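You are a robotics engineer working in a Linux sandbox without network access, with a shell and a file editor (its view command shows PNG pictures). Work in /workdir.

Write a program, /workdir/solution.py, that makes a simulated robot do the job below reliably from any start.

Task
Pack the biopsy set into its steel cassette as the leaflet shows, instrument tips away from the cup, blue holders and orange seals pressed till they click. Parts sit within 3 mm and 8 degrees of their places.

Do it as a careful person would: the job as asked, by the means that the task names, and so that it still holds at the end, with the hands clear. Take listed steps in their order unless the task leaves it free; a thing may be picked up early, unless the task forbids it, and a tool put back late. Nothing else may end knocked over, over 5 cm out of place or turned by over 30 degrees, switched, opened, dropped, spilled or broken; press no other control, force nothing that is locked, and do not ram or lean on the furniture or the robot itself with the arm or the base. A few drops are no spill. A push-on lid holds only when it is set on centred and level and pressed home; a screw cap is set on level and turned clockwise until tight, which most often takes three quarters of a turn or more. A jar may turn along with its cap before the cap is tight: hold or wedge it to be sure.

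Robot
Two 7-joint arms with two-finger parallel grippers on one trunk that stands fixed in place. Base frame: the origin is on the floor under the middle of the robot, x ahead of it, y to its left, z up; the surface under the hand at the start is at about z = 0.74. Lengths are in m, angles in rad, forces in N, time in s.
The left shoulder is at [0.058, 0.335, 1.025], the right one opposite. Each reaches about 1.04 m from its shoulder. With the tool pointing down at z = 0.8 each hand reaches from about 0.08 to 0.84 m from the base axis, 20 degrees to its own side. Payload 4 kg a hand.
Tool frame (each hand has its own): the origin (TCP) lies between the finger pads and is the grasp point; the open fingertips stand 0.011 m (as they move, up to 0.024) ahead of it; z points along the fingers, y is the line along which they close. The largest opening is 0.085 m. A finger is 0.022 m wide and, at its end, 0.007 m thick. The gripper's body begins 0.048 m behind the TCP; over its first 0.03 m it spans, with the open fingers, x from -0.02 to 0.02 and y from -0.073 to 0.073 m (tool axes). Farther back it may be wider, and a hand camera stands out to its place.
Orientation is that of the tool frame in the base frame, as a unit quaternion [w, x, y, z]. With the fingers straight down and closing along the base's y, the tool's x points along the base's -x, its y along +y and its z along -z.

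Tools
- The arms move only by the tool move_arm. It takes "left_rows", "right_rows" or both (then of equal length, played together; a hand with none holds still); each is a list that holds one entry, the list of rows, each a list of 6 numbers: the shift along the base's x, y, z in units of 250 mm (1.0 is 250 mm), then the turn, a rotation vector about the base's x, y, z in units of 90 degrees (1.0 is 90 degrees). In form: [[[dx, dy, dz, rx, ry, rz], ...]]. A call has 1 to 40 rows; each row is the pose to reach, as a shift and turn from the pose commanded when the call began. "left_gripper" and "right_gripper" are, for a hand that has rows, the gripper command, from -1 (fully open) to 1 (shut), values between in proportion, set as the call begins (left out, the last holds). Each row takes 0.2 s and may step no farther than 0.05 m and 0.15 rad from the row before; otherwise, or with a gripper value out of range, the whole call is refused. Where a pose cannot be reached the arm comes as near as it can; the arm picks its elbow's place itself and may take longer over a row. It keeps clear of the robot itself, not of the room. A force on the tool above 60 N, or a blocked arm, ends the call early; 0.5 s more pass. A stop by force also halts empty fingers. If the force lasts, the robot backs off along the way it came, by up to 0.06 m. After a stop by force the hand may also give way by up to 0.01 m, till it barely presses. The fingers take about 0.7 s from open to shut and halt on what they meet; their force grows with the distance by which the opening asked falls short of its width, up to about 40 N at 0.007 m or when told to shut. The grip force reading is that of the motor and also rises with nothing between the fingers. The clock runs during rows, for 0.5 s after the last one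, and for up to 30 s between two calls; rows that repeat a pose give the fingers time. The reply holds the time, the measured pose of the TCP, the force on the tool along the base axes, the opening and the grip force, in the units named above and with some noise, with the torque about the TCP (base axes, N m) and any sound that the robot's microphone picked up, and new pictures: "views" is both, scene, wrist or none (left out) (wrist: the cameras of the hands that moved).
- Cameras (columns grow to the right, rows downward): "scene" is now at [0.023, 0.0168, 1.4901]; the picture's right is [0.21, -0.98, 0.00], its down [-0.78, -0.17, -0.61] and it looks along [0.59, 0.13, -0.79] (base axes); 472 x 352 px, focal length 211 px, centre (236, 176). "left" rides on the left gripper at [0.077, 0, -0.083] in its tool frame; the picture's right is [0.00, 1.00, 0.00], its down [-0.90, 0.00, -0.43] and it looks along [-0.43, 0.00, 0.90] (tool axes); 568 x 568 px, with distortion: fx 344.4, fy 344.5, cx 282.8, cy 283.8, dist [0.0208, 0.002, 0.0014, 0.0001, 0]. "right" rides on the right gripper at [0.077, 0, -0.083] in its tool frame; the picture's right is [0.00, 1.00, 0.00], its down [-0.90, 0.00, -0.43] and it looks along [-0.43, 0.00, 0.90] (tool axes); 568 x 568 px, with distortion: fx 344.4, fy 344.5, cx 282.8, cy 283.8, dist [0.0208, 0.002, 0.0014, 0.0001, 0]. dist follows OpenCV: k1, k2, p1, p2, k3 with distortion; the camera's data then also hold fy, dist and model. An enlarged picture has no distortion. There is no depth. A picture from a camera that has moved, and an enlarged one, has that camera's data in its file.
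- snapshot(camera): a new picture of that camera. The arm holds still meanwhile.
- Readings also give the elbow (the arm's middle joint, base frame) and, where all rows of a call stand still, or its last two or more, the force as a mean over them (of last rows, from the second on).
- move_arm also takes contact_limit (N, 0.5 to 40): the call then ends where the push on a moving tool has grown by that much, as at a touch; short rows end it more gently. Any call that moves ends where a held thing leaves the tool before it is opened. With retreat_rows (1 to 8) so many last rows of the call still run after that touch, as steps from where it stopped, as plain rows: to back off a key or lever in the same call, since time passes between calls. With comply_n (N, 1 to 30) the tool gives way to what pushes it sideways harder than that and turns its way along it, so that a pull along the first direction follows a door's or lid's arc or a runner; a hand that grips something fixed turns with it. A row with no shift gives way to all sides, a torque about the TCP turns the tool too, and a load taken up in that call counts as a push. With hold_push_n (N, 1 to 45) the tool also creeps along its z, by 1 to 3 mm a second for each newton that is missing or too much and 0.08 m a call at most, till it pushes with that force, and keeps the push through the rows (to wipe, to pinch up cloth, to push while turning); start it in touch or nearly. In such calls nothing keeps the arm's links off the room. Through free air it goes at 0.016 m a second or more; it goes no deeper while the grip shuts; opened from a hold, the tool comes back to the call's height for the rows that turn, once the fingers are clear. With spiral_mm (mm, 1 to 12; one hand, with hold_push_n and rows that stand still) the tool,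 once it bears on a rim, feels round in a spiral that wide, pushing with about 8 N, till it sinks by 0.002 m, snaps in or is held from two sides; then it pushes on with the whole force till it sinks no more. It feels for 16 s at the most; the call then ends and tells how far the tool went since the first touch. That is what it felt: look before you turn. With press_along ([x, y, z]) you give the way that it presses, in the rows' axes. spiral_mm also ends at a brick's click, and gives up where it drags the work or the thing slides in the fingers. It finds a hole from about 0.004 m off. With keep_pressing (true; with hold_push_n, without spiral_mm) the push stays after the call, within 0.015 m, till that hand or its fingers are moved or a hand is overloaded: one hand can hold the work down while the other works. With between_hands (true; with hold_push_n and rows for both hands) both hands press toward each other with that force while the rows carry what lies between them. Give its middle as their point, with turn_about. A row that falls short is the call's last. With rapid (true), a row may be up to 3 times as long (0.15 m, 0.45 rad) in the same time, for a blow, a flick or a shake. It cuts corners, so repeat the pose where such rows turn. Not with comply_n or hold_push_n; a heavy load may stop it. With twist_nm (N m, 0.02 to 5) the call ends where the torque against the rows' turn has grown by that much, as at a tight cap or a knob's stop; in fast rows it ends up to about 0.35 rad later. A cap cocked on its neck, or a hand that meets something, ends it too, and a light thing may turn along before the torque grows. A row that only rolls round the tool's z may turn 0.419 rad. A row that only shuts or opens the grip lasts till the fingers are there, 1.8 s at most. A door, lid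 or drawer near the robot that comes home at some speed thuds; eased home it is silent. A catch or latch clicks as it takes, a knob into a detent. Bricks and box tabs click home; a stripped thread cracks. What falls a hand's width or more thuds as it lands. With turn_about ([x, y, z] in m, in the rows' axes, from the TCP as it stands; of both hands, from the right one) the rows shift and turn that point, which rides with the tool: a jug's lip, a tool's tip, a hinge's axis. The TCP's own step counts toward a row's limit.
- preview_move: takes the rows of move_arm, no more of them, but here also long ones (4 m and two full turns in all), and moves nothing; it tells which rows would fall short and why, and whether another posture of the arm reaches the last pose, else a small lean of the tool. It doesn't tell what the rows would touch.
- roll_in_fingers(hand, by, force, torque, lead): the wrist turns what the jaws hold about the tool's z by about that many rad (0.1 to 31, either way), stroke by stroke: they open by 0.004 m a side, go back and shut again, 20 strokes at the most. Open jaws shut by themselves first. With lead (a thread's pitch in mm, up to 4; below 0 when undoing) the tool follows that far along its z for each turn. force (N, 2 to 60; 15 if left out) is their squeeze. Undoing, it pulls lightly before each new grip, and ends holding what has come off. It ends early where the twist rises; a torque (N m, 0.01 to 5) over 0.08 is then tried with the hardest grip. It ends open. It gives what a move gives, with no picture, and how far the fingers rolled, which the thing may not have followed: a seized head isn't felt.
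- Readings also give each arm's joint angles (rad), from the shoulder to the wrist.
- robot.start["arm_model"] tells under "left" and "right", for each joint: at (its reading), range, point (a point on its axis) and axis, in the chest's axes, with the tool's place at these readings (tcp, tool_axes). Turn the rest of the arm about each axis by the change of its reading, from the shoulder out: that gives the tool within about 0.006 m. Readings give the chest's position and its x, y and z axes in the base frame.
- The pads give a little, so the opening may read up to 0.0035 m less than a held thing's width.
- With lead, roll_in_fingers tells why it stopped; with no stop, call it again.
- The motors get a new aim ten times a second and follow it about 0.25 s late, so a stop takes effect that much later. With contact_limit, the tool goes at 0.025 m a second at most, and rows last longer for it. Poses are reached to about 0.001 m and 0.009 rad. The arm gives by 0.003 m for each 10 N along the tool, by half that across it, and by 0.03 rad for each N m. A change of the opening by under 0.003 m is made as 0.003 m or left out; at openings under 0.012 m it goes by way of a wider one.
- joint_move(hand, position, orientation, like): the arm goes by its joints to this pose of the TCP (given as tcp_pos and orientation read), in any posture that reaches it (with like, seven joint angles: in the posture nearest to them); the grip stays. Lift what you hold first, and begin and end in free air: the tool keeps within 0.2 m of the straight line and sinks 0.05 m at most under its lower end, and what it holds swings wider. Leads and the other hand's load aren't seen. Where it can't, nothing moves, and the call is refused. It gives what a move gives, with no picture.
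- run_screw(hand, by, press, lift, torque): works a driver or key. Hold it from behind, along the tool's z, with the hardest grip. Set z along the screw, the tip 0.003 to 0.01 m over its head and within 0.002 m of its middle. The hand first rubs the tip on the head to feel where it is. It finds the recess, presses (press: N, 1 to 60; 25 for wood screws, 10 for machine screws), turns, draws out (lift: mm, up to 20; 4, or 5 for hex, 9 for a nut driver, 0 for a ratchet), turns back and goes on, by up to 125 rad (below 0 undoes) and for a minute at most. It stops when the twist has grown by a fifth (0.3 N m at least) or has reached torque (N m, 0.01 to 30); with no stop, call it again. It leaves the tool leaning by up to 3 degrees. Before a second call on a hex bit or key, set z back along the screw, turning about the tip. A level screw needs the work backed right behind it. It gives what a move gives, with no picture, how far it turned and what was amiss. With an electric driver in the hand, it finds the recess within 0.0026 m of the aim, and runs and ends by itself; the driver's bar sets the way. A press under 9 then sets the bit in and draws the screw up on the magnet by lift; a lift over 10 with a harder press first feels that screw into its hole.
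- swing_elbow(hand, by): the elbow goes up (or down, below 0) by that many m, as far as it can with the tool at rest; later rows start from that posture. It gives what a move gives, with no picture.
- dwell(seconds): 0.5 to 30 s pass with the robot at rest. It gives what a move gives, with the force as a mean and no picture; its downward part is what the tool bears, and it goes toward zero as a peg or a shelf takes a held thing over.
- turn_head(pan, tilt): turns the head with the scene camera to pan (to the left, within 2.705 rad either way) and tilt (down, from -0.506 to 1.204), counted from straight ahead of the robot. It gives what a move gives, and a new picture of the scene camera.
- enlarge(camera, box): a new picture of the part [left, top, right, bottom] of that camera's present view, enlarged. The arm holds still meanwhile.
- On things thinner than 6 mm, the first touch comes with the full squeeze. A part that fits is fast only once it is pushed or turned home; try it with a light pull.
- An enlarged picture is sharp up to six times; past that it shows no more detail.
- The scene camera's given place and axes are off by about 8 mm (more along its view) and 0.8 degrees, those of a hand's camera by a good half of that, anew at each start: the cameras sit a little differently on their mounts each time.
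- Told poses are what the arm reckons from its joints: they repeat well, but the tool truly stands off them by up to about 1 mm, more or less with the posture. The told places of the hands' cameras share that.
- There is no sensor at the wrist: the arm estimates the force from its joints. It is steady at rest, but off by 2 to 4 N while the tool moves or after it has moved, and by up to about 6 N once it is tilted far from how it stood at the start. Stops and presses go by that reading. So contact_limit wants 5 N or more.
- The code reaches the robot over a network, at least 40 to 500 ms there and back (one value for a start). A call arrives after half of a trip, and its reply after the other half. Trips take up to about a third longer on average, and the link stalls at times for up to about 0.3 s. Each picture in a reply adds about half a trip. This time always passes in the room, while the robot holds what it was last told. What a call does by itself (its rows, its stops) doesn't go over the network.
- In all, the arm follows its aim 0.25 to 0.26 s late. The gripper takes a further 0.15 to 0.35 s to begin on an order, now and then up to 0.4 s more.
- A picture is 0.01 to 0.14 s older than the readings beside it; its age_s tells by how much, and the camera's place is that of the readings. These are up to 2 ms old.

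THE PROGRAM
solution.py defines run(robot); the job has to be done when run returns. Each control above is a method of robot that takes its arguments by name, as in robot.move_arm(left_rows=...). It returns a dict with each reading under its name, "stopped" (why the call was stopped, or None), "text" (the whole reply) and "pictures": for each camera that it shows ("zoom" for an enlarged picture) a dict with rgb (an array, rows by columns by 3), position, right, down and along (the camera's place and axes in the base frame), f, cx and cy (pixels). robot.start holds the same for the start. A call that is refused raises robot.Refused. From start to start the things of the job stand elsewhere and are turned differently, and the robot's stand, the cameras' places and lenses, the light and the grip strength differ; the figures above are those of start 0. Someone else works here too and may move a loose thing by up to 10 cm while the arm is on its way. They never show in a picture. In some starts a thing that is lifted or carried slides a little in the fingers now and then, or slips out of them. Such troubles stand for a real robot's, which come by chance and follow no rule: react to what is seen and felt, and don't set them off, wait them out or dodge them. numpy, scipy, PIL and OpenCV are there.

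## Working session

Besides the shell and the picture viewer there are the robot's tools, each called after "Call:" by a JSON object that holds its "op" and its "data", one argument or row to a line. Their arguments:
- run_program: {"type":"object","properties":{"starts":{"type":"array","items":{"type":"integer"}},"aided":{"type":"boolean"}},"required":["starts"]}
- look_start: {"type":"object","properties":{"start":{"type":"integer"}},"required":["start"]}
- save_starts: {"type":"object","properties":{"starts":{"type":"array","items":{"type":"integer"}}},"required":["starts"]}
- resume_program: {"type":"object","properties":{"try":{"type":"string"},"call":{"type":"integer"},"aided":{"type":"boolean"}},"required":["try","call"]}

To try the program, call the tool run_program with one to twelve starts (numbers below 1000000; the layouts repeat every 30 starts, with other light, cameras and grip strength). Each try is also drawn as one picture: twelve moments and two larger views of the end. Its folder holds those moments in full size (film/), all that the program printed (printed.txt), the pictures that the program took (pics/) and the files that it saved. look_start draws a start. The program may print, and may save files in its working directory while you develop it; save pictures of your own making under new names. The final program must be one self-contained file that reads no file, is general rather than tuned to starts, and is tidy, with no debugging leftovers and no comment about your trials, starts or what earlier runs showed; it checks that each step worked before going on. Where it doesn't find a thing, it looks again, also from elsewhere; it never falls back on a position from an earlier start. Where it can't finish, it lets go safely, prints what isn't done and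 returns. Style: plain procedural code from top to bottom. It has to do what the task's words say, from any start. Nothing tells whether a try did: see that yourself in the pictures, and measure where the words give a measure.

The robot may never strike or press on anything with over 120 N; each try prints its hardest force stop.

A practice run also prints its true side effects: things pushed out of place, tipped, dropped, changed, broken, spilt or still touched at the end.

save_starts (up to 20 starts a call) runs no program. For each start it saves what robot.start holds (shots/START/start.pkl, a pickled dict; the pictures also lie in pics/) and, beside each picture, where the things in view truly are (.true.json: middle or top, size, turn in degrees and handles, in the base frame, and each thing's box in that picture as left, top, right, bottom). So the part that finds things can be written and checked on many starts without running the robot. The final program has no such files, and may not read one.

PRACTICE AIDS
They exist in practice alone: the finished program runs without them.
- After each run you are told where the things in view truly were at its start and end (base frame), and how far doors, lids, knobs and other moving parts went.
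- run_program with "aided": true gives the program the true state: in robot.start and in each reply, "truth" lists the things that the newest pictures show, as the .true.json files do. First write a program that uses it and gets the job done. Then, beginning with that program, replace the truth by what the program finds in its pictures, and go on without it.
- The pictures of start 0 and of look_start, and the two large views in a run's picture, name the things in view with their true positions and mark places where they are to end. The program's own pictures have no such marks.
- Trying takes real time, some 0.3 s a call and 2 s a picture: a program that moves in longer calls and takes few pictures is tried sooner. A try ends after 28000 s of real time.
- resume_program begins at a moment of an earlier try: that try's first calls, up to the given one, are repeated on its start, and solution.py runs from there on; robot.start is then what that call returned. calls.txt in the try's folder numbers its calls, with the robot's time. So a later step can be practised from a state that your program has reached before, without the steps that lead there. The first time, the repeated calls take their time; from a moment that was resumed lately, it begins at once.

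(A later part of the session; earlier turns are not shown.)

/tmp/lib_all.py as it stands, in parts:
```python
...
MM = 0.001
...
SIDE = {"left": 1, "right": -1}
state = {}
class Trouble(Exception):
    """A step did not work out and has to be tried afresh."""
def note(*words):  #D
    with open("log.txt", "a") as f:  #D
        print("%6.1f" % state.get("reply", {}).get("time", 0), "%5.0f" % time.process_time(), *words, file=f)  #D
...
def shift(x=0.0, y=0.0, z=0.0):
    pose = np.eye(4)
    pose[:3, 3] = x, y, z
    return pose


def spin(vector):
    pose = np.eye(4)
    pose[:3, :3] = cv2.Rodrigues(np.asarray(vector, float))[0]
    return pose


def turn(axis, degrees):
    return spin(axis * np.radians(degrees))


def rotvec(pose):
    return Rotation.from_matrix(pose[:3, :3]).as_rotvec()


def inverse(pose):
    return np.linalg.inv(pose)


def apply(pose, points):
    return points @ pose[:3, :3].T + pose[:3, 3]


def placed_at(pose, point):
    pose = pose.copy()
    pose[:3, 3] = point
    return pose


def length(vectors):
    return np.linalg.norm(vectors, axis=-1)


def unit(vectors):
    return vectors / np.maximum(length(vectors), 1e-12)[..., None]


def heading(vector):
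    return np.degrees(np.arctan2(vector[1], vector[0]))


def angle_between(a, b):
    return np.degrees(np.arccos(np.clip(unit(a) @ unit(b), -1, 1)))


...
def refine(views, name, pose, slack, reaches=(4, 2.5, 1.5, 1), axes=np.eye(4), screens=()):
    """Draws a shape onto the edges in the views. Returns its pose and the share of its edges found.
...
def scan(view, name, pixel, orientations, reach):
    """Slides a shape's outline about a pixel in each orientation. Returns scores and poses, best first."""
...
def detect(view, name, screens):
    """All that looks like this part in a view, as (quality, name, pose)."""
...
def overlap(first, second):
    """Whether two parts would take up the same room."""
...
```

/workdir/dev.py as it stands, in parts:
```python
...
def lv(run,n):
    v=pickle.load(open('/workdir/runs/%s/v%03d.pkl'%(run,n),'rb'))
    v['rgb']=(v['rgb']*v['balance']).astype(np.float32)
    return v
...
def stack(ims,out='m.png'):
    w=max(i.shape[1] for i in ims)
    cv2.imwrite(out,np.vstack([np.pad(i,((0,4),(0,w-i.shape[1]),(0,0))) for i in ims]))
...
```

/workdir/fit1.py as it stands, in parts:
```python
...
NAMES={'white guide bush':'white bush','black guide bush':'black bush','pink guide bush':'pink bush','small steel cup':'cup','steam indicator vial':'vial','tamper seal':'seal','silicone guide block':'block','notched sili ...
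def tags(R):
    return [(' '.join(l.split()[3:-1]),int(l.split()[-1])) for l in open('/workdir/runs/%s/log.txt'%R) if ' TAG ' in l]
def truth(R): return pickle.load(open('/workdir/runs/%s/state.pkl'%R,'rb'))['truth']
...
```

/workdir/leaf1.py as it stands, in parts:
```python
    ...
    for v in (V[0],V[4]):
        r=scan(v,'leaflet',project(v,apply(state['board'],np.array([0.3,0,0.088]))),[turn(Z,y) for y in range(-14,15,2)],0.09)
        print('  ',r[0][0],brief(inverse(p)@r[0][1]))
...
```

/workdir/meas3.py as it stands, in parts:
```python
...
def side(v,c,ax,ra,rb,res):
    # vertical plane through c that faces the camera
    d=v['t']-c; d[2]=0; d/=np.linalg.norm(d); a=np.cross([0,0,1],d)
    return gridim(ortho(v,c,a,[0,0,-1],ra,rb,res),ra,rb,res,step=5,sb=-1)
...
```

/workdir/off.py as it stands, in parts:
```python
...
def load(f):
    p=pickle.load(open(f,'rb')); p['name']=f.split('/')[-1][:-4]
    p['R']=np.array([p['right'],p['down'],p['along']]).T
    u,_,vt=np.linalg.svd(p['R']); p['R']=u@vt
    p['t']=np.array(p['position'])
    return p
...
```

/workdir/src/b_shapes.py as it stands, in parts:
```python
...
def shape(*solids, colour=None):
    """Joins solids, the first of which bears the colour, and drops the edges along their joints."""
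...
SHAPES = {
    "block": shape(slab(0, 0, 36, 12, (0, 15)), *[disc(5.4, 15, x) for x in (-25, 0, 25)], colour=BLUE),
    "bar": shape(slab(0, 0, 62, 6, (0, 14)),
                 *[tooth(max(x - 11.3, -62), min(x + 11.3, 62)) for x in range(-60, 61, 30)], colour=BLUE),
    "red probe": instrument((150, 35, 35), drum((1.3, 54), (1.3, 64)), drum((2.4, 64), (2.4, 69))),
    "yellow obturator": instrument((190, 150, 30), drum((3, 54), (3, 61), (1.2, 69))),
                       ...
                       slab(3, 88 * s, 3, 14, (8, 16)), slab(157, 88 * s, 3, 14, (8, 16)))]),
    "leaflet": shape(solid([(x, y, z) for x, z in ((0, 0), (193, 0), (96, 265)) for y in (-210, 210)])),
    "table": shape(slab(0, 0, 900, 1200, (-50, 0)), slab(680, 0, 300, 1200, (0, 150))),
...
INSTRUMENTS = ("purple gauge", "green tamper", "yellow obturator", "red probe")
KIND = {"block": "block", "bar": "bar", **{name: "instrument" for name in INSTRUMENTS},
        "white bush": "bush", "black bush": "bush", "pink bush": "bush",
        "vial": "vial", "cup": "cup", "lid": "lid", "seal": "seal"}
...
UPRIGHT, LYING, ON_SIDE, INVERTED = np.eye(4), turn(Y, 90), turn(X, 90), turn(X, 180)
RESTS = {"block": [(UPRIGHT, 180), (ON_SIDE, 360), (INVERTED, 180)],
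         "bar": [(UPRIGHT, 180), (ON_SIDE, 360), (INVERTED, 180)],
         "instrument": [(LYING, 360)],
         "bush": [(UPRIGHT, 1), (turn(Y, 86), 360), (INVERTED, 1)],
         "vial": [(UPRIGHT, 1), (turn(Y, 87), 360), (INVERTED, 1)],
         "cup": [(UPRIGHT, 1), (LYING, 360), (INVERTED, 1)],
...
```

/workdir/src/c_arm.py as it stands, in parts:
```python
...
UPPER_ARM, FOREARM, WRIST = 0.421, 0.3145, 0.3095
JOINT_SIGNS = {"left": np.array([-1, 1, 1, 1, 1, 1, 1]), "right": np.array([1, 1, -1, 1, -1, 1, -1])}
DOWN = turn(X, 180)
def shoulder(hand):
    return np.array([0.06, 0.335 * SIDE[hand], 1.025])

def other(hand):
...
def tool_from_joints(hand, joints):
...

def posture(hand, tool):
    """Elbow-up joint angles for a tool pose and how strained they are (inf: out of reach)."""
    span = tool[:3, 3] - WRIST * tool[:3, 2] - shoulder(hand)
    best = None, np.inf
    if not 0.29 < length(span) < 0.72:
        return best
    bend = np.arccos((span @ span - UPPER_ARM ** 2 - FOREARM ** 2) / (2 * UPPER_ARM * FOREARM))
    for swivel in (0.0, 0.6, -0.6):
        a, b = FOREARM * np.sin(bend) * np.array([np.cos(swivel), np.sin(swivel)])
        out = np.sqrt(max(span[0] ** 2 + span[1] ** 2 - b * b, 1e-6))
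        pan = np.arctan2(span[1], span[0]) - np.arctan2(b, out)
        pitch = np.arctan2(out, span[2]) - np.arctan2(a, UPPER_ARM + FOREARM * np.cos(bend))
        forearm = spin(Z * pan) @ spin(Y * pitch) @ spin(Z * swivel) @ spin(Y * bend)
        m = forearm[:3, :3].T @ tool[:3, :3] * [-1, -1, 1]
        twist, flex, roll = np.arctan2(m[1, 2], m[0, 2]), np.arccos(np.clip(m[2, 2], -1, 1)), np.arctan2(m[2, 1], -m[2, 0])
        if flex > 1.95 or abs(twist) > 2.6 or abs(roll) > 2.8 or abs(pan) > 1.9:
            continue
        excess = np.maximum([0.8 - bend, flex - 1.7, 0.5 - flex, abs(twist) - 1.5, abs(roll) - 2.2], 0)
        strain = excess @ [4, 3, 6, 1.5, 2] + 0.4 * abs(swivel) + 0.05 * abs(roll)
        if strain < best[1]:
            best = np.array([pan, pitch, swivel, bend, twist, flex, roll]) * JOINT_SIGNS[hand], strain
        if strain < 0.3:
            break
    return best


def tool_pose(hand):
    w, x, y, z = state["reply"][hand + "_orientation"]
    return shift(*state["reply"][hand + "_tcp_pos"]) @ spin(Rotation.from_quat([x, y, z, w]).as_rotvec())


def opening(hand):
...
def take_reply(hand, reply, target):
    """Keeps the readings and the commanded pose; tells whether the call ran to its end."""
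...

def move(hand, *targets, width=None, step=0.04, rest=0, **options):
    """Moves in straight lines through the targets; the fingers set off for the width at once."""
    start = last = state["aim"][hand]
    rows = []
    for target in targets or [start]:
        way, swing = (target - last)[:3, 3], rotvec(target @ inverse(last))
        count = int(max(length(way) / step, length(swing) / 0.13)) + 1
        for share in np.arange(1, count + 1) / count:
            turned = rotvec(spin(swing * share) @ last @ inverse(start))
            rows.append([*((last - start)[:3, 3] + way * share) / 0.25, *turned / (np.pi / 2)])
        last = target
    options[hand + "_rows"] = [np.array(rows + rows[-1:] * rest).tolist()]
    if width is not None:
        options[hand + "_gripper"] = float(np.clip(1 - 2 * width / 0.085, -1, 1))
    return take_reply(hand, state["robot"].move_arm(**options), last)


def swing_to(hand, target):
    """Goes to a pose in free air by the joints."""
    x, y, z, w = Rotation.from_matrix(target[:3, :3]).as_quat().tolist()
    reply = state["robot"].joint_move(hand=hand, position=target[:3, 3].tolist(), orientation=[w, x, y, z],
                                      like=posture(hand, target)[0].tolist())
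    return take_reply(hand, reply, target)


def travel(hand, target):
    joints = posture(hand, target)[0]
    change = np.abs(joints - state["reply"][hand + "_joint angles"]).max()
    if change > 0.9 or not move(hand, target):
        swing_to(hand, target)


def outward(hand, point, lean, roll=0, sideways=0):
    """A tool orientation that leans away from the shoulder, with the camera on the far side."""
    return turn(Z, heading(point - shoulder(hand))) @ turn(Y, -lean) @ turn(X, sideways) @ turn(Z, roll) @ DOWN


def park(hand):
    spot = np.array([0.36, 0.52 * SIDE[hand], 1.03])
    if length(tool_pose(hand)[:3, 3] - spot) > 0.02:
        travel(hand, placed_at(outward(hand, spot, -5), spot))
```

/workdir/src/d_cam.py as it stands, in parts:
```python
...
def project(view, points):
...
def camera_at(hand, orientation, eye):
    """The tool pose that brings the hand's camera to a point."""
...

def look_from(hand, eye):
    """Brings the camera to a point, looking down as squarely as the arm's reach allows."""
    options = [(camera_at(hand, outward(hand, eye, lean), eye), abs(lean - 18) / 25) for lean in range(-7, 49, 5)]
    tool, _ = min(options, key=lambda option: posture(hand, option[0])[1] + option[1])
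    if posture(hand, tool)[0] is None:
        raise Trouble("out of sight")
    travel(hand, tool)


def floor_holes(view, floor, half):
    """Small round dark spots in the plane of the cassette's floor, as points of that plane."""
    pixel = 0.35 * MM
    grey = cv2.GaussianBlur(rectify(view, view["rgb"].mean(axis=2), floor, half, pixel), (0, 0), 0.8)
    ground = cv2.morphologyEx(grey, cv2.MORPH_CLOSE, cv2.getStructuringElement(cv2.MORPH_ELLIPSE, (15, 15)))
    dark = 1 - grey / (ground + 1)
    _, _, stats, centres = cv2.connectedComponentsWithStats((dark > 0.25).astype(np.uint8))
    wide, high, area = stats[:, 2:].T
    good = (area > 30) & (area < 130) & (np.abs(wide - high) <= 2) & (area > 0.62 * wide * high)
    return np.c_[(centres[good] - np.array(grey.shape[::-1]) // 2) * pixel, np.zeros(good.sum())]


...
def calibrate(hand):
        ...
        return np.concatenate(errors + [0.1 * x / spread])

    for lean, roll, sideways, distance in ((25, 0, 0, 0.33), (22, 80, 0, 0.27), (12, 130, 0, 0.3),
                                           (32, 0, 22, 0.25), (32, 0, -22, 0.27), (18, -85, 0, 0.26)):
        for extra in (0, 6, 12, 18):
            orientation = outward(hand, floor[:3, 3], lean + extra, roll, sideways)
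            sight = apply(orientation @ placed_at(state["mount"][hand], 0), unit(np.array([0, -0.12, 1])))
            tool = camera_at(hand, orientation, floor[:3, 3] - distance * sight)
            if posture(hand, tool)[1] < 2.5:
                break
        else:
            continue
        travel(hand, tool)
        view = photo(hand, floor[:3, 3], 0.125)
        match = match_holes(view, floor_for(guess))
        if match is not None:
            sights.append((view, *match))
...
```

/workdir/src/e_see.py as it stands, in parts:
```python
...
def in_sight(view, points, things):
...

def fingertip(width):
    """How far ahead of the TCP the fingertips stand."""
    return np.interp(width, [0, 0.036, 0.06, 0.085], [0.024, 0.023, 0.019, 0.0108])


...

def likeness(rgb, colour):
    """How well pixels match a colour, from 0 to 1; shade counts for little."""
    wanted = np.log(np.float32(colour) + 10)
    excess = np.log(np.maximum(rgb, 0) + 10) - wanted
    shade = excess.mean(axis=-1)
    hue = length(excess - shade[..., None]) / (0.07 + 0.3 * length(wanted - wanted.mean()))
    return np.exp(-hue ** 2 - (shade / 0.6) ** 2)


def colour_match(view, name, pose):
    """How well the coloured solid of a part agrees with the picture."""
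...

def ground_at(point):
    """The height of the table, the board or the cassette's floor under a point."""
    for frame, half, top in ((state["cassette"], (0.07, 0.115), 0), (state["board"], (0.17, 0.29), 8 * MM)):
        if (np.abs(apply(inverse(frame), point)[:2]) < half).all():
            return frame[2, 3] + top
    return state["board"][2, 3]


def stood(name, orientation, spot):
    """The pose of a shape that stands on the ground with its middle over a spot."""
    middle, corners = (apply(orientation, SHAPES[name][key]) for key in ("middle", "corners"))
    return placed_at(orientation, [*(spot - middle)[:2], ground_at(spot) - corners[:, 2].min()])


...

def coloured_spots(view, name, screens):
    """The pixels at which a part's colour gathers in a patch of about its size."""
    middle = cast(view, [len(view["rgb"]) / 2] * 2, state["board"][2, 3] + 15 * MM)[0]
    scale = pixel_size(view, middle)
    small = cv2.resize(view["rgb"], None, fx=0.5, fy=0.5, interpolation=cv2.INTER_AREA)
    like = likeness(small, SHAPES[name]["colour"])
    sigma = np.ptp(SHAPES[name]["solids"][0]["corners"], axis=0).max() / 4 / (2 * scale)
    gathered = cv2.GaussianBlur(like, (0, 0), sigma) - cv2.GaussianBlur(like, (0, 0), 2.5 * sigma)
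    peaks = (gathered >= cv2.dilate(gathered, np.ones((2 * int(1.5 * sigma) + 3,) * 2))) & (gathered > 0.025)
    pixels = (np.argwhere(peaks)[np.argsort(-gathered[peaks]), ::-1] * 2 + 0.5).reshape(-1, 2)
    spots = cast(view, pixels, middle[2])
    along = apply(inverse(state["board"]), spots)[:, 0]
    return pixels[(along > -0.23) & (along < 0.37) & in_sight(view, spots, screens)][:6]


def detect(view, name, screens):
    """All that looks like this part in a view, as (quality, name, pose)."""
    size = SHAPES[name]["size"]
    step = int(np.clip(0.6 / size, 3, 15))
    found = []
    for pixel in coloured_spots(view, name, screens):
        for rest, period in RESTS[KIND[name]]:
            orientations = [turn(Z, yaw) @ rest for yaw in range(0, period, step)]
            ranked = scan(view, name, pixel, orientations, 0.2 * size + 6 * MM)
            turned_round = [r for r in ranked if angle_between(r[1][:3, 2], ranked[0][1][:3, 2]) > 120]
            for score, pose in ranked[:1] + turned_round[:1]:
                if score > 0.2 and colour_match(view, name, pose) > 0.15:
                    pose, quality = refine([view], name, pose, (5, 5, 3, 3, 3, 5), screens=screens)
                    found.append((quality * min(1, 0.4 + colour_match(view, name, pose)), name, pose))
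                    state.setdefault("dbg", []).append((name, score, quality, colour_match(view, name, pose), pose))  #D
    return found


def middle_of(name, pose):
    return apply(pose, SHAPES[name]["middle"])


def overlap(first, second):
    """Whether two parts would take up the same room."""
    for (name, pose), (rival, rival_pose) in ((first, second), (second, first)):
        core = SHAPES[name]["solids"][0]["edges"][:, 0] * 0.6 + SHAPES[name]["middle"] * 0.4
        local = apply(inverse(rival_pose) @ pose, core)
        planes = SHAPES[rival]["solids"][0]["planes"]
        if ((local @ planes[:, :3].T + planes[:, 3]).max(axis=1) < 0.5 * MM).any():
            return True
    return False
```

View /workdir/m.png

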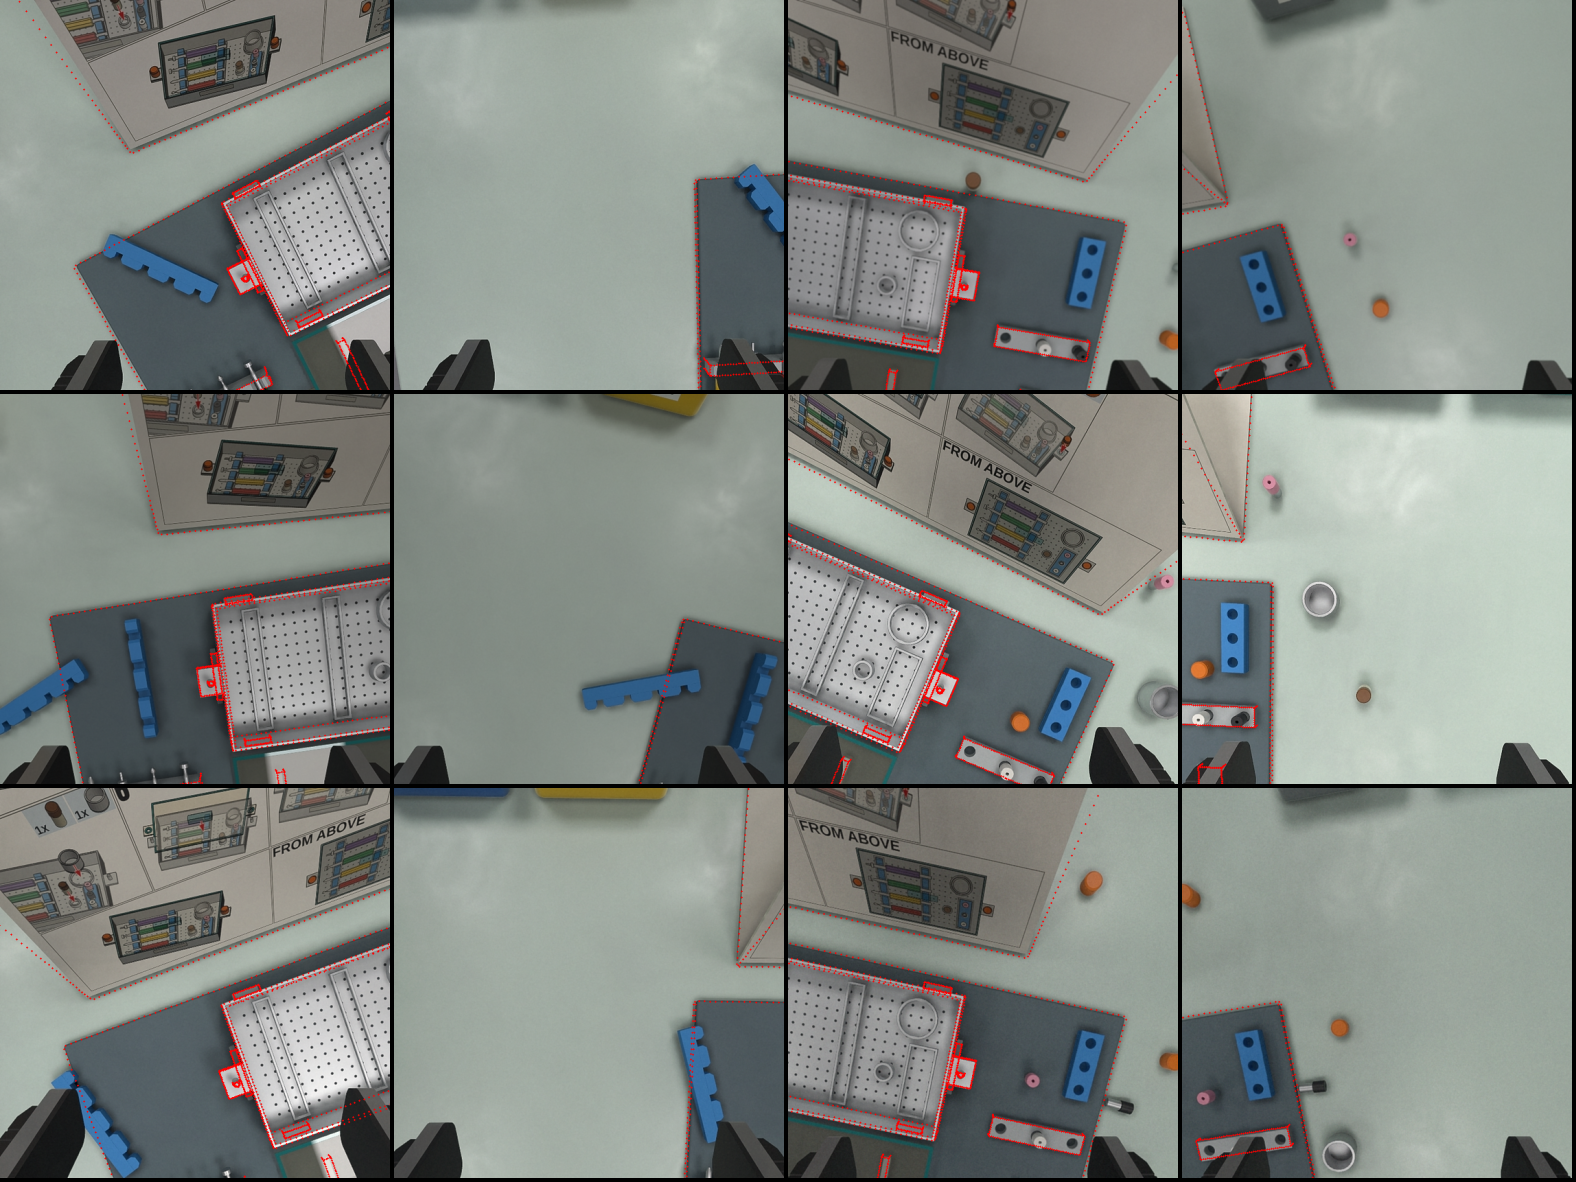

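```bash
cd /workdir && sed -i 's/((0, 0), (193, 0), (96, 265))/((0, 0), (193, 0), (134, 265))/' src/b_shapes.py && sed -i 's/\[0.3,0,0.088\]/[0.32,0,0.088]/; s/,0.09)$/,0.07)/' leaf1.py && python3 leaf1.py | grep '^      '
cat > det1.py <<'EOF'
from fit1 import *
import time
def setup(R):
    S=pickle.load(open('runs/%s/state.pkl'%R,'rb')); state['cassette']=S['cassette']; state['board']=S['cassette']@shift(-0.08,0,-0.012)
    V=[lv(R,n) for t,n in tags(R) if t=='survey']
    res=[]
    for v in (V[0],V[4]):
        r=scan(v,'leaflet',project(v,apply(state['board'],np.array([0.32,0,0.088]))),[turn(Z,y) for y in range(-14,15,2)],0.07)
        res.append(refine([V[0],V[1],V[4],V[5]],'leaflet',r[0][1],(20,20,1,0.1,0.1,3),reaches=(16,10,6,3,2)))
    state['leaflet']=max(res,key=lambda r:r[1])[0]
    return V
def centre(name,pose):
    c=SHAPES[name]['corners']; return apply(pose,(c.max(0)+c.min(0))/2)
if __name__=='__main__':
  for s in map(int,sys.argv[1:]):
    R='011_start%d'%s; V=setup(R); found=[]; t0=time.time(); state['dbg']=[]
    screens=[('leaflet',state['leaflet']),('walls',state['cassette'])]
    for v in V:
        for name in KIND: found+=detect(v,name,screens)
    kept=[]
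    for f in sorted(found,key=lambda f:-f[0]):
        if f[0]>0.15 and not any(overlap(f[1:],k[1:]) for k in kept): kept.append(f)
    print(R,'%.0f s'%(time.time()-t0),len(found))
    T=truth(R)
    for name in KIND:
        o=[]
        for q,n,p in kept:
            if n==name:
                c=centre(n,p); ts=[t for t in T if NAMES.get(t['name'])==n]
                d=min([length(c-t['centre']) for t in ts]+[9])
                o.append('%.2f '%q+('ok%.1f'%(d/MM) if d<0.008 else 'BAD(%d,%d)'%tuple((c-state['board'][:3,3])[:2]/MM))+' t%d'%angle_between(p[:3,2],Z))
        print('  ',name,'|'.join(o[:5]),end=';')
    print()
EOF
python3 det1.py 1 2 & python3 det1.py 6 7 9 > /tmp/o2; wait; cat /tmp/o2
```

```text
      0.20879670978605677 [197.0, -23.7, 0.2] [-0.0, -0.0, 1.3]
      0.2667173079631962 [198.9, -22.9, -0.0] [0.0, -0.0, 0.5]
      0.2916797536743997 [210.1, 52.3, -0.0] [-0.0, 0.0, 1.1]
      0.24317900543514442 [170.8, -58.1, -0.1] [0.0, 0.0, 0.0]
      0.257073291264721 [225.8, -30.5, -0.1] [-0.0, 0.0, -5.7]
      0.2566748452311364 [225.8, -30.5, -0.1] [-0.0, 0.0, -5.7]
      0.23156228425329672 [224.3, -48.5, 0.1] [0.0, -0.0, -3.4]
      0.2546056552858079 [224.2, -49.0, 0.1] [-0.0, 0.0, -3.5]
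      0.2711611863291377 [207.9, 37.8, -0.1] [-0.0, 0.0, 0.1]
      0.05333239385647202 [183.6, 28.0, 0.0] [0.0, 0.0, 9.0]
011_start1 30 s 435
   block 0.95 ok3.2 t1|0.72 BAD(-182,244) t93;   bar 0.83 ok1.5 t91|0.31 BAD(108,238) t179;   purple gauge 0.62 BAD(-65,239) t88;   green tamper 0.55 BAD(-65,170) t89;   yellow obturator 0.81 BAD(-64,266) t89;   red probe 0.72 BAD(-65,205) t90;   white bush 0.92 ok1.0 t0|0.61 BAD(42,-264) t87|0.56 BAD(-114,215) t85|0.56 BAD(55,-269) t86|0.56 BAD(110,-306) t85;   black bush 0.78 ok0.7 t88|0.56 BAD(116,-318) t2|0.54 BAD(113,-304) t1|0.54 BAD(-227,-88) t83|0.51 BAD(-227,-89) t87;   pink bush 0.76 ok3.0 t0|0.52 ok3.7 t178;   vial 0.84 ok1.6 t1|0.60 ok1.0 t178|0.23 BAD(-113,-232) t87|0.16 BAD(-113,-248) t86;   cup 0.69 ok4.3 t179|0.65 BAD(38,-104) t92|0.56 BAD(-225,-246) t96|0.55 BAD(-226,471) t96|0.54 BAD(132,101) t88;   lid 0.60 ok6.9 t1;   seal 0.96 ok1.4 t1|0.91 ok2.5 t1;
011_start2 31 s 433
   block 0.94 ok1.5 t1;   bar 0.84 ok5.1 t90|0.84 ok2.4 t88|0.38 BAD(52,320) t179;   purple gauge 0.54 BAD(-63,242) t90;   green tamper 0.59 BAD(-64,172) t89;   yellow obturator 0.81 BAD(-64,269) t90;   red probe 0.74 BAD(-63,207) t90;   white bush 0.81 ok2.6 t0|0.58 BAD(-114,188) t83|0.54 BAD(33,-231) t178|0.53 BAD(-107,212) t87|0.51 BAD(-217,68) t178;   black bush 0.83 ok1.9 t0|0.46 BAD(-14,-291) t87|0.44 BAD(-228,-77) t84|0.41 BAD(-219,272) t85|0.38 BAD(-231,-254) t179;   pink bush 0.79 ok2.6 t0|0.48 ok1.0 t178|0.31 BAD(-95,-341) t85;   vial 0.86 BAD(169,-264) t0|0.51 BAD(169,-264) t178|0.48 BAD(167,-271) t87;   cup 0.82 BAD(133,103) t91|0.80 BAD(34,103) t91|0.77 BAD(36,-105) t91|0.70 BAD(130,-104) t92|0.64 BAD(-227,-455) t96;   lid 0.69 ok4.4 t1|0.15 BAD(-69,-2) t0;   seal 0.96 ok1.5 t0|0.93 ok2.9 t5|0.43 BAD(370,340) t89;
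011_start6 29 s 450
   block 0.94 ok1.8 t1;   bar 0.91 ok0.9 t89|0.83 ok1.7 t90|0.33 BAD(128,200) t179|0.31 BAD(-120,384) t177;   purple gauge 0.66 BAD(-63,239) t89;   green tamper 0.61 BAD(-64,169) t88;   yellow obturator 0.81 BAD(-65,267) t89;   red probe 0.73 BAD(-64,205) t91;   white bush 0.79 ok1.5 t0|0.62 BAD(-115,186) t85|0.58 BAD(-118,160) t2|0.57 BAD(-114,250) t86|0.56 BAD(-114,216) t86;   black bush 0.73 ok2.1 t0|0.59 BAD(26,-274) t89|0.59 BAD(-218,271) t178|0.50 BAD(-228,333) t87|0.48 BAD(-218,256) t178;   pink bush 0.76 ok1.5 t1|0.45 ok3.2 t179;   vial 0.81 ok1.8 t1|0.72 ok2.1 t175;   cup 0.72 BAD(37,-106) t91|0.67 BAD(35,100) t85|0.67 BAD(-185,265) t88|0.64 ok2.0 t0|0.64 BAD(-226,-453) t95;   lid 0.71 ok4.0 t1;   seal 0.92 ok4.0 t0|0.74 ok2.1 t0;
011_start7 32 s 411
   block 0.95 ok3.1 t0;   bar 0.88 ok1.4 t0|0.85 ok1.7 t88|0.31 BAD(90,208) t90;   purple gauge 0.61 BAD(-65,234) t89;   green tamper 0.53 BAD(-64,171) t88;   yellow obturator 0.83 BAD(-64,268) t90;   red probe 0.73 BAD(-64,207) t90;   white bush 0.85 ok2.1 t0|0.60 BAD(21,-216) t179|0.57 BAD(-114,219) t85|0.57 BAD(-115,188) t83|0.57 BAD(-39,-58) t88;   black bush 0.72 ok2.8 t0|0.60 BAD(28,-253) t89|0.37 BAD(32,-3) t86|0.36 BAD(104,123) t1|0.35 BAD(103,124) t178;   pink bush 0.84 ok1.4 t0|0.46 BAD(273,-308) t87|0.36 BAD(264,-281) t86;   vial 0.89 ok3.1 t5|0.72 ok2.1 t175;   cup 0.80 BAD(132,103) t91|0.72 BAD(-225,-111) t96|0.71 BAD(38,103) t91|0.69 BAD(-225,-43) t96|0.68 ok4.8 t177;   lid 0.72 ok3.2 t1|0.17 BAD(-67,-1) t0;   seal 0.97 ok1.8 t1|0.96 ok3.0 t1|0.22 BAD(374,343) t89;
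011_start9 29 s 449
   block 0.94 ok1.8 t0|0.31 BAD(60,265) t90;   bar 0.86 ok1.0 t89|0.84 ok2.3 t90|0.57 BAD(80,287) t176|0.20 BAD(106,-271) t0;   purple gauge 0.66 BAD(-65,243) t89;   green tamper 0.54 BAD(-64,174) t89;   yellow obturator 0.83 BAD(-64,269) t89;   red probe 0.75 BAD(-64,208) t89;   white bush 0.80 ok1.8 t0|0.61 BAD(-115,189) t83|0.59 BAD(-115,224) t84|0.56 BAD(-115,191) t87|0.56 BAD(-107,245) t87;   black bush 0.67 ok1.9 t87|0.49 BAD(78,-305) t0|0.46 BAD(74,-318) t1|0.42 BAD(62,-316) t1|0.34 BAD(-227,291) t85;   pink bush 0.88 ok2.3 t0|0.60 ok2.8 t179|0.44 BAD(89,-187) t86;   vial 0.80 ok0.9 t1|0.49 BAD(-45,-266) t87|0.42 BAD(-32,-251) t86|0.30 BAD(285,-214) t1|0.29 BAD(-38,-258) t87;   cup 0.84 BAD(36,104) t91|0.68 BAD(-226,-201) t95|0.64 BAD(139,12) t88|0.60 BAD(186,228) t93|0.60 BAD(-226,-248) t93;   lid 0.70 ok3.2 t1|0.17 BAD(-68,0) t0;   seal 0.93 BAD(134,-348) t1|0.93 ok3.7 t0;
```

```bash
cd /workdir && python3 - <<'EOF'
# ---- arm: vectorised postures, chunked moves
s=open('src/c_arm.py').read()
a=s.index('def posture'); b=s.index('def tool_pose')
s=s[:a]+'''def postures(hand, tools):
    """Elbow-up joint angles for many tool poses, and how strained each is (inf: out of reach)."""
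    span = tools[:, :3, 3] - WRIST * tools[:, :3, 2] - shoulder(hand)
    distance = length(span)
    bend = np.arccos(np.clip((distance ** 2 - UPPER_ARM ** 2 - FOREARM ** 2) / (2 * UPPER_ARM * FOREARM), -1, 1))
    joints, strain = np.zeros((len(tools), 7)), np.full(len(tools), np.inf)
    for swivel in (0 * bend, 0 * bend + 0.6, 0 * bend - 0.6):
        ahead, aside = FOREARM * np.sin(bend) * np.cos(swivel), FOREARM * np.sin(bend) * np.sin(swivel)
        out = np.sqrt(np.maximum(length(span[:, :2]) ** 2 - aside ** 2, 1e-6))
        pan = np.arctan2(span[:, 1], span[:, 0]) - np.arctan2(aside, out)
        pitch = np.arctan2(out, span[:, 2]) - np.arctan2(ahead, UPPER_ARM + FOREARM * np.cos(bend))
        forearm = Rotation.from_euler("ZYZ", np.c_[pan, pitch, swivel]) * Rotation.from_rotvec(np.outer(bend, Y))
        m = (forearm.inv().as_matrix() @ tools[:, :3, :3] * [-1, -1, 1]).transpose(1, 2, 0)
        twist, flex, roll = np.arctan2(m[1, 2], m[0, 2]), np.arccos(np.clip(m[2, 2], -1, 1)), np.arctan2(m[2, 1], -m[2, 0])
        excess = np.maximum(np.c_[0.8 - bend, flex - 1.7, 0.5 - flex, abs(twist) - 1.5, abs(roll) - 2.2], 0)
        cost = excess @ [4, 3, 6, 1.5, 2] + 0.4 * abs(swivel) + 0.05 * abs(roll)
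        better = (cost < strain) & (distance > 0.29) & (distance < 0.72)
        better &= (np.abs(np.c_[flex, twist, roll, pan]) < [1.95, 2.6, 2.8, 1.9]).all(axis=1)
        joints[better], strain[better] = np.c_[pan, pitch, swivel, bend, twist, flex, roll][better], cost[better]
    return joints * JOINT_SIGNS[hand], strain


def strain(hand, tool):
    return postures(hand, tool[None])[1][0]


'''.replace("joints, strain = np.zeros((len(tools), 7)), np.full(len(tools), np.inf)","joints, least = np.zeros((len(tools), 7)), np.full(len(tools), np.inf)").replace("(cost < strain)","(cost < least)").replace("joints[better], strain[better]","joints[better], least[better]").replace("JOINT_SIGNS[hand], strain\n","JOINT_SIGNS[hand], least\n")+s[b:]
a=s.index('def move('); 
s=s[:a]+'''def move(hand, *targets, width=None, step=0.04, rest=0, **options):
    """Moves in straight lines through the targets; the fingers set off for the width at once."""
    path = [state["aim"][hand]]
    for target in targets or path[:1]:
        last = path[-1]
        way, swing = (target - last)[:3, 3], rotvec(target @ inverse(last))
        count = int(max(length(way) / step, length(swing) / 0.13)) + 1
        path += [placed_at(spin(swing * share) @ last, last[:3, 3] + way * share) for share in np.arange(1, count + 1) / count]
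    path += path[-1:] * rest
    if width is not None:
        options[hand + "_gripper"] = float(np.clip(1 - 2 * width / 0.085, -1, 1))
    while len(path) > 1:
        rows = []
        for pose in path[1:41]:
            rows.append([*(pose - path[0])[:3, 3] / 0.25, *rotvec(pose @ inverse(path[0])) / (np.pi / 2)])
            if length(rows[-1][3:]) > 1.5:
                break
        path = path[len(rows):]
        options[hand + "_rows"] = [np.array(rows).tolist()]
        if not take_reply(hand, state["robot"].move_arm(**options), path[0]):
            return False
    return True


def swing_to(hand, target):
    """Goes to a pose in free air by the joints."""
    x, y, z, w = Rotation.from_matrix(target[:3, :3]).as_quat().tolist()
    reply = state["robot"].joint_move(hand=hand, position=target[:3, 3].tolist(), orientation=[w, x, y, z],
                                      like=postures(hand, target[None])[0][0].tolist())
    return take_reply(hand, reply, target)


def outward(hand, point, lean, roll=0, sideways=0):
    """A tool orientation that leans away from the shoulder, with the camera on the far side."""
    return turn(Z, heading(point - shoulder(hand))) @ turn(Y, -lean) @ turn(X, sideways) @ turn(Z, roll) @ DOWN


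# ---------------------------------------------------------------- keeping clear of things

def fingertip(width):
    """How far ahead of the TCP the fingertips stand."""
    return np.interp(width, [0, 0.036, 0.06, 0.085], [0.024, 0.023, 0.019, 0.0108])


def fingers(tool, width):
    return [("finger", tool @ turn(Z, angle) @ shift(0, width / 2, fingertip(width))) for angle in (0, 180)]


def skin(name, spacing):
    """Points spread over the surface of a shape."""
    points = [SHAPES[name]["corners"], SHAPES[name]["edges"][::2, 0]]
    for piece in SHAPES[name]["solids"]:
        ranges = [np.arange(values.min() + spacing / 2, values.max(), spacing) for values in piece["corners"].T]
        grid = np.stack(np.meshgrid(*ranges), axis=-1).reshape(-1, 3)
        heights = grid @ piece["planes"][:, :3].T + piece["planes"][:, 3]
        height, normal = heights.max(axis=1), piece["planes"][heights.argmax(axis=1), :3]
        points.append((grid - height[:, None] * normal)[(height < 0) & (height > -spacing)])
    return np.vstack(points)


FINGER_SKIN, PALM_SKIN = skin("finger", 7 * MM), skin("palm", 14 * MM)


def gripper_points(width):
    return np.vstack([PALM_SKIN] + [apply(pose, FINGER_SKIN) for _, pose in fingers(np.eye(4), width)])


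def fixtures():
    frames = {"table": "board", "board": "board", "floor": "cassette", "walls": "cassette", "leaflet": "leaflet"}
    return [(name, state[frame]) for name, frame in frames.items() if frame in state]


def packed_things():
    return [(name, state["cassette"] @ pose) for name, pose in state["packed"]]


def surroundings(but=None):
    return fixtures() + packed_things() + [(part["name"], part["pose"]) for part in state["loose"] if part is not but]


def obstacles(things):
    """The things' solids, each drawn down to the ground: bounding boxes and planes."""
    bounds, planes = [], []
    for name, pose in things:
        for piece in SHAPES[name]["solids"]:
            corners, normals = apply(pose, piece["corners"]), piece["planes"][:, :3] @ pose[:3, :3].T
            normals[:, 2] = np.maximum(normals[:, 2], 0)
            normals = np.vstack([unit(normals[length(normals) > 0.05]), Z])
            bounds.append([[*corners.min(axis=0)[:2], 0], corners.max(axis=0)])
            planes.append((normals.T, (corners @ normals.T).max(axis=0)))
    return np.array(bounds).reshape(-1, 2, 3) + [[-15 * MM], [15 * MM]], planes


def gaps(points, solids):
    """How far the points stay from each solid near them; below zero they are inside."""
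    bounds, planes = solids
    result = [15 * MM]
    for i in np.flatnonzero(((bounds[:, 0] < points.max(axis=0)) & (bounds[:, 1] > points.min(axis=0))).all(axis=1)):
        near = points[points[:, 2] < bounds[i, 1, 2]]
        near = near[((near > bounds[i, 0]) & (near < bounds[i, 1])).all(axis=1)]
        if len(near):
            result.append((near @ planes[i][0] - planes[i][1]).max(axis=1).min())
    return np.array(result)


def held_pose(hand):
    return tool_pose(hand) @ state["held"][hand]["pose"]


def safe_way(hand, target, width):
    """Waypoints to a pose that turn the tool as its joints would and pass over or in front of things."""
    start, begin, end = state["aim"][hand], np.array(state["reply"][hand + "_joint angles"]), postures(hand, target[None])[0][0]
    count = int(max(length((target - start)[:3, 3]) / 0.03, np.abs(end - begin).max() / 0.15,
                    length(rotvec(target @ inverse(start))) / 0.11)) + 2
    errors = [rotvec(pose @ inverse(tool_from_joints(hand, joints))) for pose, joints in ((start, begin), (target, end))]
    way = np.array([placed_at(spin(errors[0] * (1 - s) + errors[1] * s) @ tool_from_joints(hand, begin * (1 - s) + end * s),
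                              (start * (1 - s) + target * s)[:3, 3]) for s in np.linspace(0, 1, count)])
    body, idle = gripper_points(max(width, opening(hand))), other(hand)
    if hand in state["held"]:
        held = state["held"][hand]
        body = np.vstack([body, apply(held["pose"], SHAPES[held["name"]]["edges"][:, 0])])
    solids = obstacles(surroundings() + [("palm", tool_pose(idle)), *fingers(tool_pose(idle), opening(idle))])
    for rise, back in sorted(itertools.product(np.arange(0, 0.33, 0.015), (0, 0.06, 0.12, 0.2)), key=sum):
        raised = way.copy()
        raised[:, 2, 3] = np.maximum(way[:, 2, 3], way[:, 2, 3].min() + rise)
        detour = raised.copy()
        detour[:, 0, 3] = np.minimum(way[:, 0, 3], way[:, 0, 3].max() - back)
        path = [raised[0], *detour, raised[-1]]
        if all(gaps(apply((a + b) / 2, body), solids).min() > 7 * MM and gaps(apply(b, body), solids).min() > 7 * MM
               for a, b in zip(path[:1] + path, path)):
            path = [start] + path + [target]
            return [b for a, b in zip(path, path[1:]) if not np.allclose(a, b, atol=1e-5)]
    raise Trouble("no clear way")


def travel(hand, target, width=None):
    """Brings a hand through free air to a pose."""
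    way = safe_way(hand, target, width or 0)
    if not move(hand, *way, width=width):
        if state["reply"]["stopped"]:
            raise Trouble("stopped on the way")
        note("    short of the way, going by joints")  #D
        above = shift(z=0.07) @ target
        if not (move(hand, shift(z=0.07) @ tool_pose(hand)) and swing_to(hand, above) and move(hand, target)):
            raise Trouble("out of reach")


def park(hand):
    spot = np.array([0.36, 0.52 * SIDE[hand], 1.03])
    if length(tool_pose(hand)[:3, 3] - spot) > 0.02:
        travel(hand, placed_at(outward(hand, spot, -5), spot))


def is_clear(hand, tool):
    return gaps(apply(tool, gripper_points(opening(hand))), obstacles(surroundings())).min() > 12 * MM


'''
open('src/c_arm.py','w').write(s)

s=open('src/d_cam.py').read()
a=s.index('def look_from'); b=s.index('def floor_holes')
s=s[:a]+'''def look_from(hand, eye):
    """Brings the camera to a point, looking down as squarely as reach and room allow."""
    park(other(hand))
    options = []
    for lean, back in itertools.product(range(-7, 49, 5), (0, 0.04, 0.08, 0.14)):
        tool = camera_at(hand, outward(hand, eye, lean), eye - back * X)
        options.append((strain(hand, tool) + abs(lean - 18) / 25 + 25 * back, len(options), tool))
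    for cost, _, tool in sorted(options):
        if cost < np.inf and is_clear(hand, tool):
            return travel(hand, tool, width=0.085)
    raise Trouble("out of sight")


'''+s[b:]
s=s.replace("if posture(hand, tool)[1] < 2.5:","if strain(hand, tool) < 2.5:")
open('src/d_cam.py','w').write(s)

s=open('src/e_see.py').read()
a=s.index('def fingertip'); b=s.index('def likeness'); s=s[:a]+s[b:]
a=s.index('def ground_at'); b=s.index('def stood(')
s=s[:a]+'''def ground_at(point, name=None):
    """The height at which a part rests there: on its stand, the cassette's floor, the board or the table."""
    x, y, _ = apply(inverse(state["board"]), point) / MM
    if name in INSTRUMENTS and abs(x + 74) < 15 and abs(y - 221) < 60:
        level = 17.7
    elif name == "lid" and abs(x + 83) < 40 and abs(y) < 40:
        level = 16
    elif abs(x - 80) < 70 and abs(y) < 115:
        level = 12
    else:
        level = 8 if abs(x) < 170 and abs(y) < 290 else 0
    return state["board"][2, 3] + level * MM


'''+s[b:]
s=s.replace("ground_at(spot) - corners","ground_at(spot, name) - corners")
s=s.replace("(along > -0.23)","(along > -0.215)")
a=s.index('def detect(')
s=s[:a]+'''def middle_of(name, pose):
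    return apply(pose, SHAPES[name]["middle"])


def core(name, pose):
    """Points inside the coloured solid of a part."""
    return apply(pose, 0.8 * SHAPES[name]["solids"][0]["edges"][:, 0] + 0.2 * SHAPES[name]["middle"])


def overlap(first, second):
    return cKDTree(core(*first)).query(core(*second))[0].min() < 2.5 * MM or length(middle_of(*first) - middle_of(*second)) < 11 * MM


def possible(name, pose, solids):
    """Whether a part could be there: on the table, and inside no fixture and no packed part."""
    upper = core(name, pose)
    upper = upper[upper[:, 2] >= np.median(upper[:, 2])]
    return (apply(inverse(state["board"]), middle_of(name, pose))[0] > -0.212 and gaps(upper, solids).min() > -0.5 * MM
            and not any(overlap((name, pose), thing) for thing in packed_things() if thing[0] == name))


def screens():
    return [thing for thing in fixtures() if thing[0] in ("walls", "leaflet")]


def fit_loose(views, name, pose):
    tilt = 7 if name in ("bar", "block") else 4
    pose, quality = refine(views, name, pose, (5, 5, 3, tilt, tilt, 5), screens=screens())
    return {"name": name, "pose": pose, "quality": quality * min(1, 0.4 + max(colour_match(view, name, pose) for view in views))}


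def detect(view, name, any_way_up=False):
    """All that looks like this part in a view."""
    size, solids = SHAPES[name]["size"], obstacles(fixtures() + packed_things())
    step = int(np.clip(0.6 / size, 3, 15))
    found = []
    for pixel in coloured_spots(view, name):
        for rest, period in RESTS[KIND[name]][:3 if any_way_up else 2]:
            ranked = scan(view, name, pixel, [turn(Z, yaw) @ rest for yaw in range(0, period, step)], 0.2 * size + 6 * MM)
            turned_round = [r for r in ranked if angle_between(r[1][:3, 2], ranked[0][1][:3, 2]) > 120]
            for score, pose in ranked[:1] + turned_round[:1]:
                if score > 0.2 and colour_match(view, name, pose) > 0.15 and possible(name, pose, solids):
                    found.append(fit_loose([view], name, pose))
    return [part for part in found if part["quality"] > 0.3 and possible(name, part["pose"], solids)]


def count_loose(name):
    """How many parts of this name are not yet packed."""
    return [step[0] for step in STEPS].count(name) - [thing[0] for thing in state["packed"]].count(name)


def remember(found):
    """Keeps, of the old and the new sightings, the best that agree with the set and with each other."""
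    kept = []
    for part in sorted(found + state["loose"], key=lambda part: -part["quality"]):
        refuted = any(name == part["name"] and length(spot - middle_of(name, part["pose"])) < 10 * MM
                      and part["quality"] < quality + 0.1 for name, spot, quality in state["refuted"])
        if not refuted and [k["name"] for k in kept].count(part["name"]) < count_loose(part["name"]) and not any(
                overlap((part["name"], part["pose"]), (k["name"], k["pose"])) for k in kept):
            kept.append(part)
    state["loose"] = kept


def take_stock(view):
    """Brings the list of loose parts up to date with a view."""
    remember([part for name in KIND if count_loose(name) for part in detect(view, name)])


'''
s=s.replace("def coloured_spots(view, name, screens):","def coloured_spots(view, name):").replace("in_sight(view, spots, screens)][:6]","in_sight(view, spots, screens())][:6]")
open('src/e_see.py','w').write(s)

s=open('src/b_shapes.py').read()
s=s.replace('"bar": [(UPRIGHT, 180), (ON_SIDE, 360), (INVERTED, 180)]','"bar": [(UPRIGHT, 180), (ON_SIDE, 360)]')
s+='''

def seat(x, y, z, orientation=UPRIGHT):
    return shift(x * MM, y * MM, z * MM) @ orientation


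# The leaflet's steps: part, its place in the cassette, how deep it goes in (mm) and the push it may need (N).
TIP_LEFT = turn(Z, 90) @ LYING
STEPS = [("block", seat(-24, -86, 0), 4, 45), ("bar", seat(0, 78, 0), 4, 45), ("bar", seat(0, -6, 0), 4, 45),
         *[(name, seat(x, 36, 17, TIP_LEFT), 9, 0) for name, x in zip(INSTRUMENTS, (45, 15, -15, -45))],
         ("white bush", seat(-49, -86, 4), 11, 45), ("black bush", seat(-24, -86, 4), 11, 45),
         ("pink bush", seat(1, -86, 4), 11, 45), ("vial", seat(-20, -50, 0), 9.3, 0), ("cup", seat(42, -74, 0), 5.3, 0),
         ("lid", seat(0, 0, 35.5, turn(Z, 90)), 14, 0),
         ("seal", seat(0, 130, 38.5), 11, 45), ("seal", seat(0, -130, 38.5), 11, 45)]


'''
open('src/b_shapes.py','w').write(s)

s=open('det1.py').read()
s=s.replace("state['dbg']=[]","state.update(loose=[],packed=[],refuted=[])")
a=s.index("    screens=[("); b=s.index("    print(R,")
s=s[:a]+'''    for v in V:
        for name in KIND: found+=detect(v,name)
    remember(found); kept=[(k['quality'],k['name'],k['pose']) for k in state['loose']]
    for name in KIND:
        rest=[k for k in found if k['name']==name and not any(length(middle_of(name,k['pose'])-middle_of(n,p))<0.025 and n==name for q,n,p in kept)]
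        if rest: k=max(rest,key=lambda k:k['quality']); kept.append((k['quality'],name,k['pose']))
'''+s[b:]
open('det1.py','w').write(s)
EOF
python3 det1.py 1 2 & python3 det1.py 6 7 9 > /tmp/o2; wait; cat /tmp/o2; python3 -c "
import json,glob
for f in glob.glob('start0/pics/*scene*.json'): print(f, open(f).read()[:100])"; ls start0/pics shots/0/pics
```

```text
011_start1 29 s 145
   block 0.95 ok3.2 t1|0.72 BAD(103,250) t100;   bar 0.83 ok1.6 t91|0.50 ok6.3 t3;   purple gauge 0.60 ok2.1 t88;   green tamper 0.54 ok2.3 t88;   yellow obturator 0.74 ok2.3 t90;   red probe 0.60 ok2.8 t91;   white bush 0.92 ok1.0 t0|0.56 BAD(110,-306) t84;   black bush 0.79 ok0.6 t88|0.44 BAD(56,-185) t87;   pink bush 0.76 ok3.0 t0;   vial 0.84 ok1.5 t1;   cup 0.66 ok1.9 t1|0.59 BAD(132,101) t86;   lid 0.69 ok3.1 t0;   seal 0.96 ok1.4 t1|0.91 ok2.4 t1|0.39 BAD(-96,273) t89;
011_start2 28 s 120
   block 0.94 ok1.5 t1|0.54 BAD(36,342) t94;   bar 0.84 ok2.4 t88;   purple gauge 0.62 ok3.3 t91;   green tamper 0.52 ok2.6 t86;   yellow obturator 0.71 ok3.9 t89;   red probe 0.60 ok2.5 t90;   white bush 0.82 ok2.4 t1|0.52 BAD(32,-116) t85;   black bush 0.83 ok1.9 t0|0.32 BAD(23,81) t0;   pink bush 0.79 ok2.6 t0;   vial 0.86 BAD(169,-264) t0;   cup 0.70 BAD(-184,-150) t89|0.68 BAD(130,-104) t92;   lid 0.70 ok1.5 t0;   seal 0.96 ok1.5 t0|0.93 ok2.5 t5|0.45 BAD(-95,277) t84;
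011_start6 27 s 115
   block 0.94 ok1.8 t1|0.62 BAD(-99,353) t95;   bar 0.91 ok0.9 t89|0.84 ok1.6 t90|0.30 BAD(107,-255) t86;   purple gauge 0.62 ok2.7 t89;   green tamper 0.57 ok2.9 t87;   yellow obturator 0.69 ok3.7 t91;   red probe 0.65 ok2.5 t92;   white bush 0.79 ok1.4 t0|0.49 BAD(-17,60) t87;   black bush 0.73 ok2.2 t1|0.39 BAD(131,-8) t87;   pink bush 0.76 ok1.5 t1;   vial 0.93 ok3.6 t4;   cup 0.68 BAD(34,100) t84|0.64 ok1.9 t0;   lid 0.69 ok1.9 t1;   seal 0.92 ok3.8 t1|0.76 ok2.2 t0|0.39 BAD(-96,270) t89;
011_start7 31 s 126
   block 0.95 ok3.0 t0|0.67 BAD(97,299) t98;   bar 0.88 ok1.4 t0|0.30 BAD(106,-255) t91;   purple gauge 0.61 ok3.2 t90;   green tamper 0.53 ok2.6 t86;   yellow obturator 0.71 ok2.5 t90;   red probe 0.62 ok2.7 t90;   white bush 0.85 ok2.1 t0|0.45 BAD(-116,67) t88;   black bush 0.72 ok2.8 t0|0.37 BAD(32,-3) t86;   pink bush 0.84 ok1.4 t0;   vial 0.90 ok2.8 t5;   cup 0.66 BAD(-184,196) t89|0.61 ok1.7 t0;   lid 0.70 ok1.4 t1;   seal 0.97 ok1.8 t1|0.96 ok2.9 t1|0.37 BAD(-51,272) t89;
011_start9 27 s 138
   block 0.95 ok1.8 t0|0.52 BAD(103,295) t88;   bar 0.86 ok1.0 t89|0.84 ok2.4 t90;   purple gauge 0.67 ok3.4 t90;   green tamper 0.50 ok3.1 t89;   yellow obturator 0.72 ok3.3 t90;   red probe 0.64 ok3.2 t92;   white bush 0.81 ok1.8 t0|0.53 BAD(-18,63) t88;   black bush 0.68 ok1.8 t87|0.39 BAD(-12,-321) t85;   pink bush 0.89 ok2.4 t0;   vial 0.80 ok0.9 t1;   cup 0.66 BAD(-184,-234) t90|0.63 BAD(133,103) t84;   lid 0.69 ok1.3 t0;   seal 0.93 BAD(134,-348) t1|0.93 ok3.8 t0|0.44 BAD(-97,277) t85;
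start0/pics/000_scene.json {"position": [0.023, 0.0168, 1.4901], "right": [0.2076, -0.9782, 0.0], "down": [-0.7776, -0.165, -0.
shots/0/pics:
000_left.json
000_left.png
000_left.true.json
000_right.json
000_right.png
000_right.true.json
000_scene.json
000_scene.png
000_scene.true.json

start0/pics:
000_left.json
000_left.png
000_right.json
000_right.png
000_scene.json
000_scene.png
```

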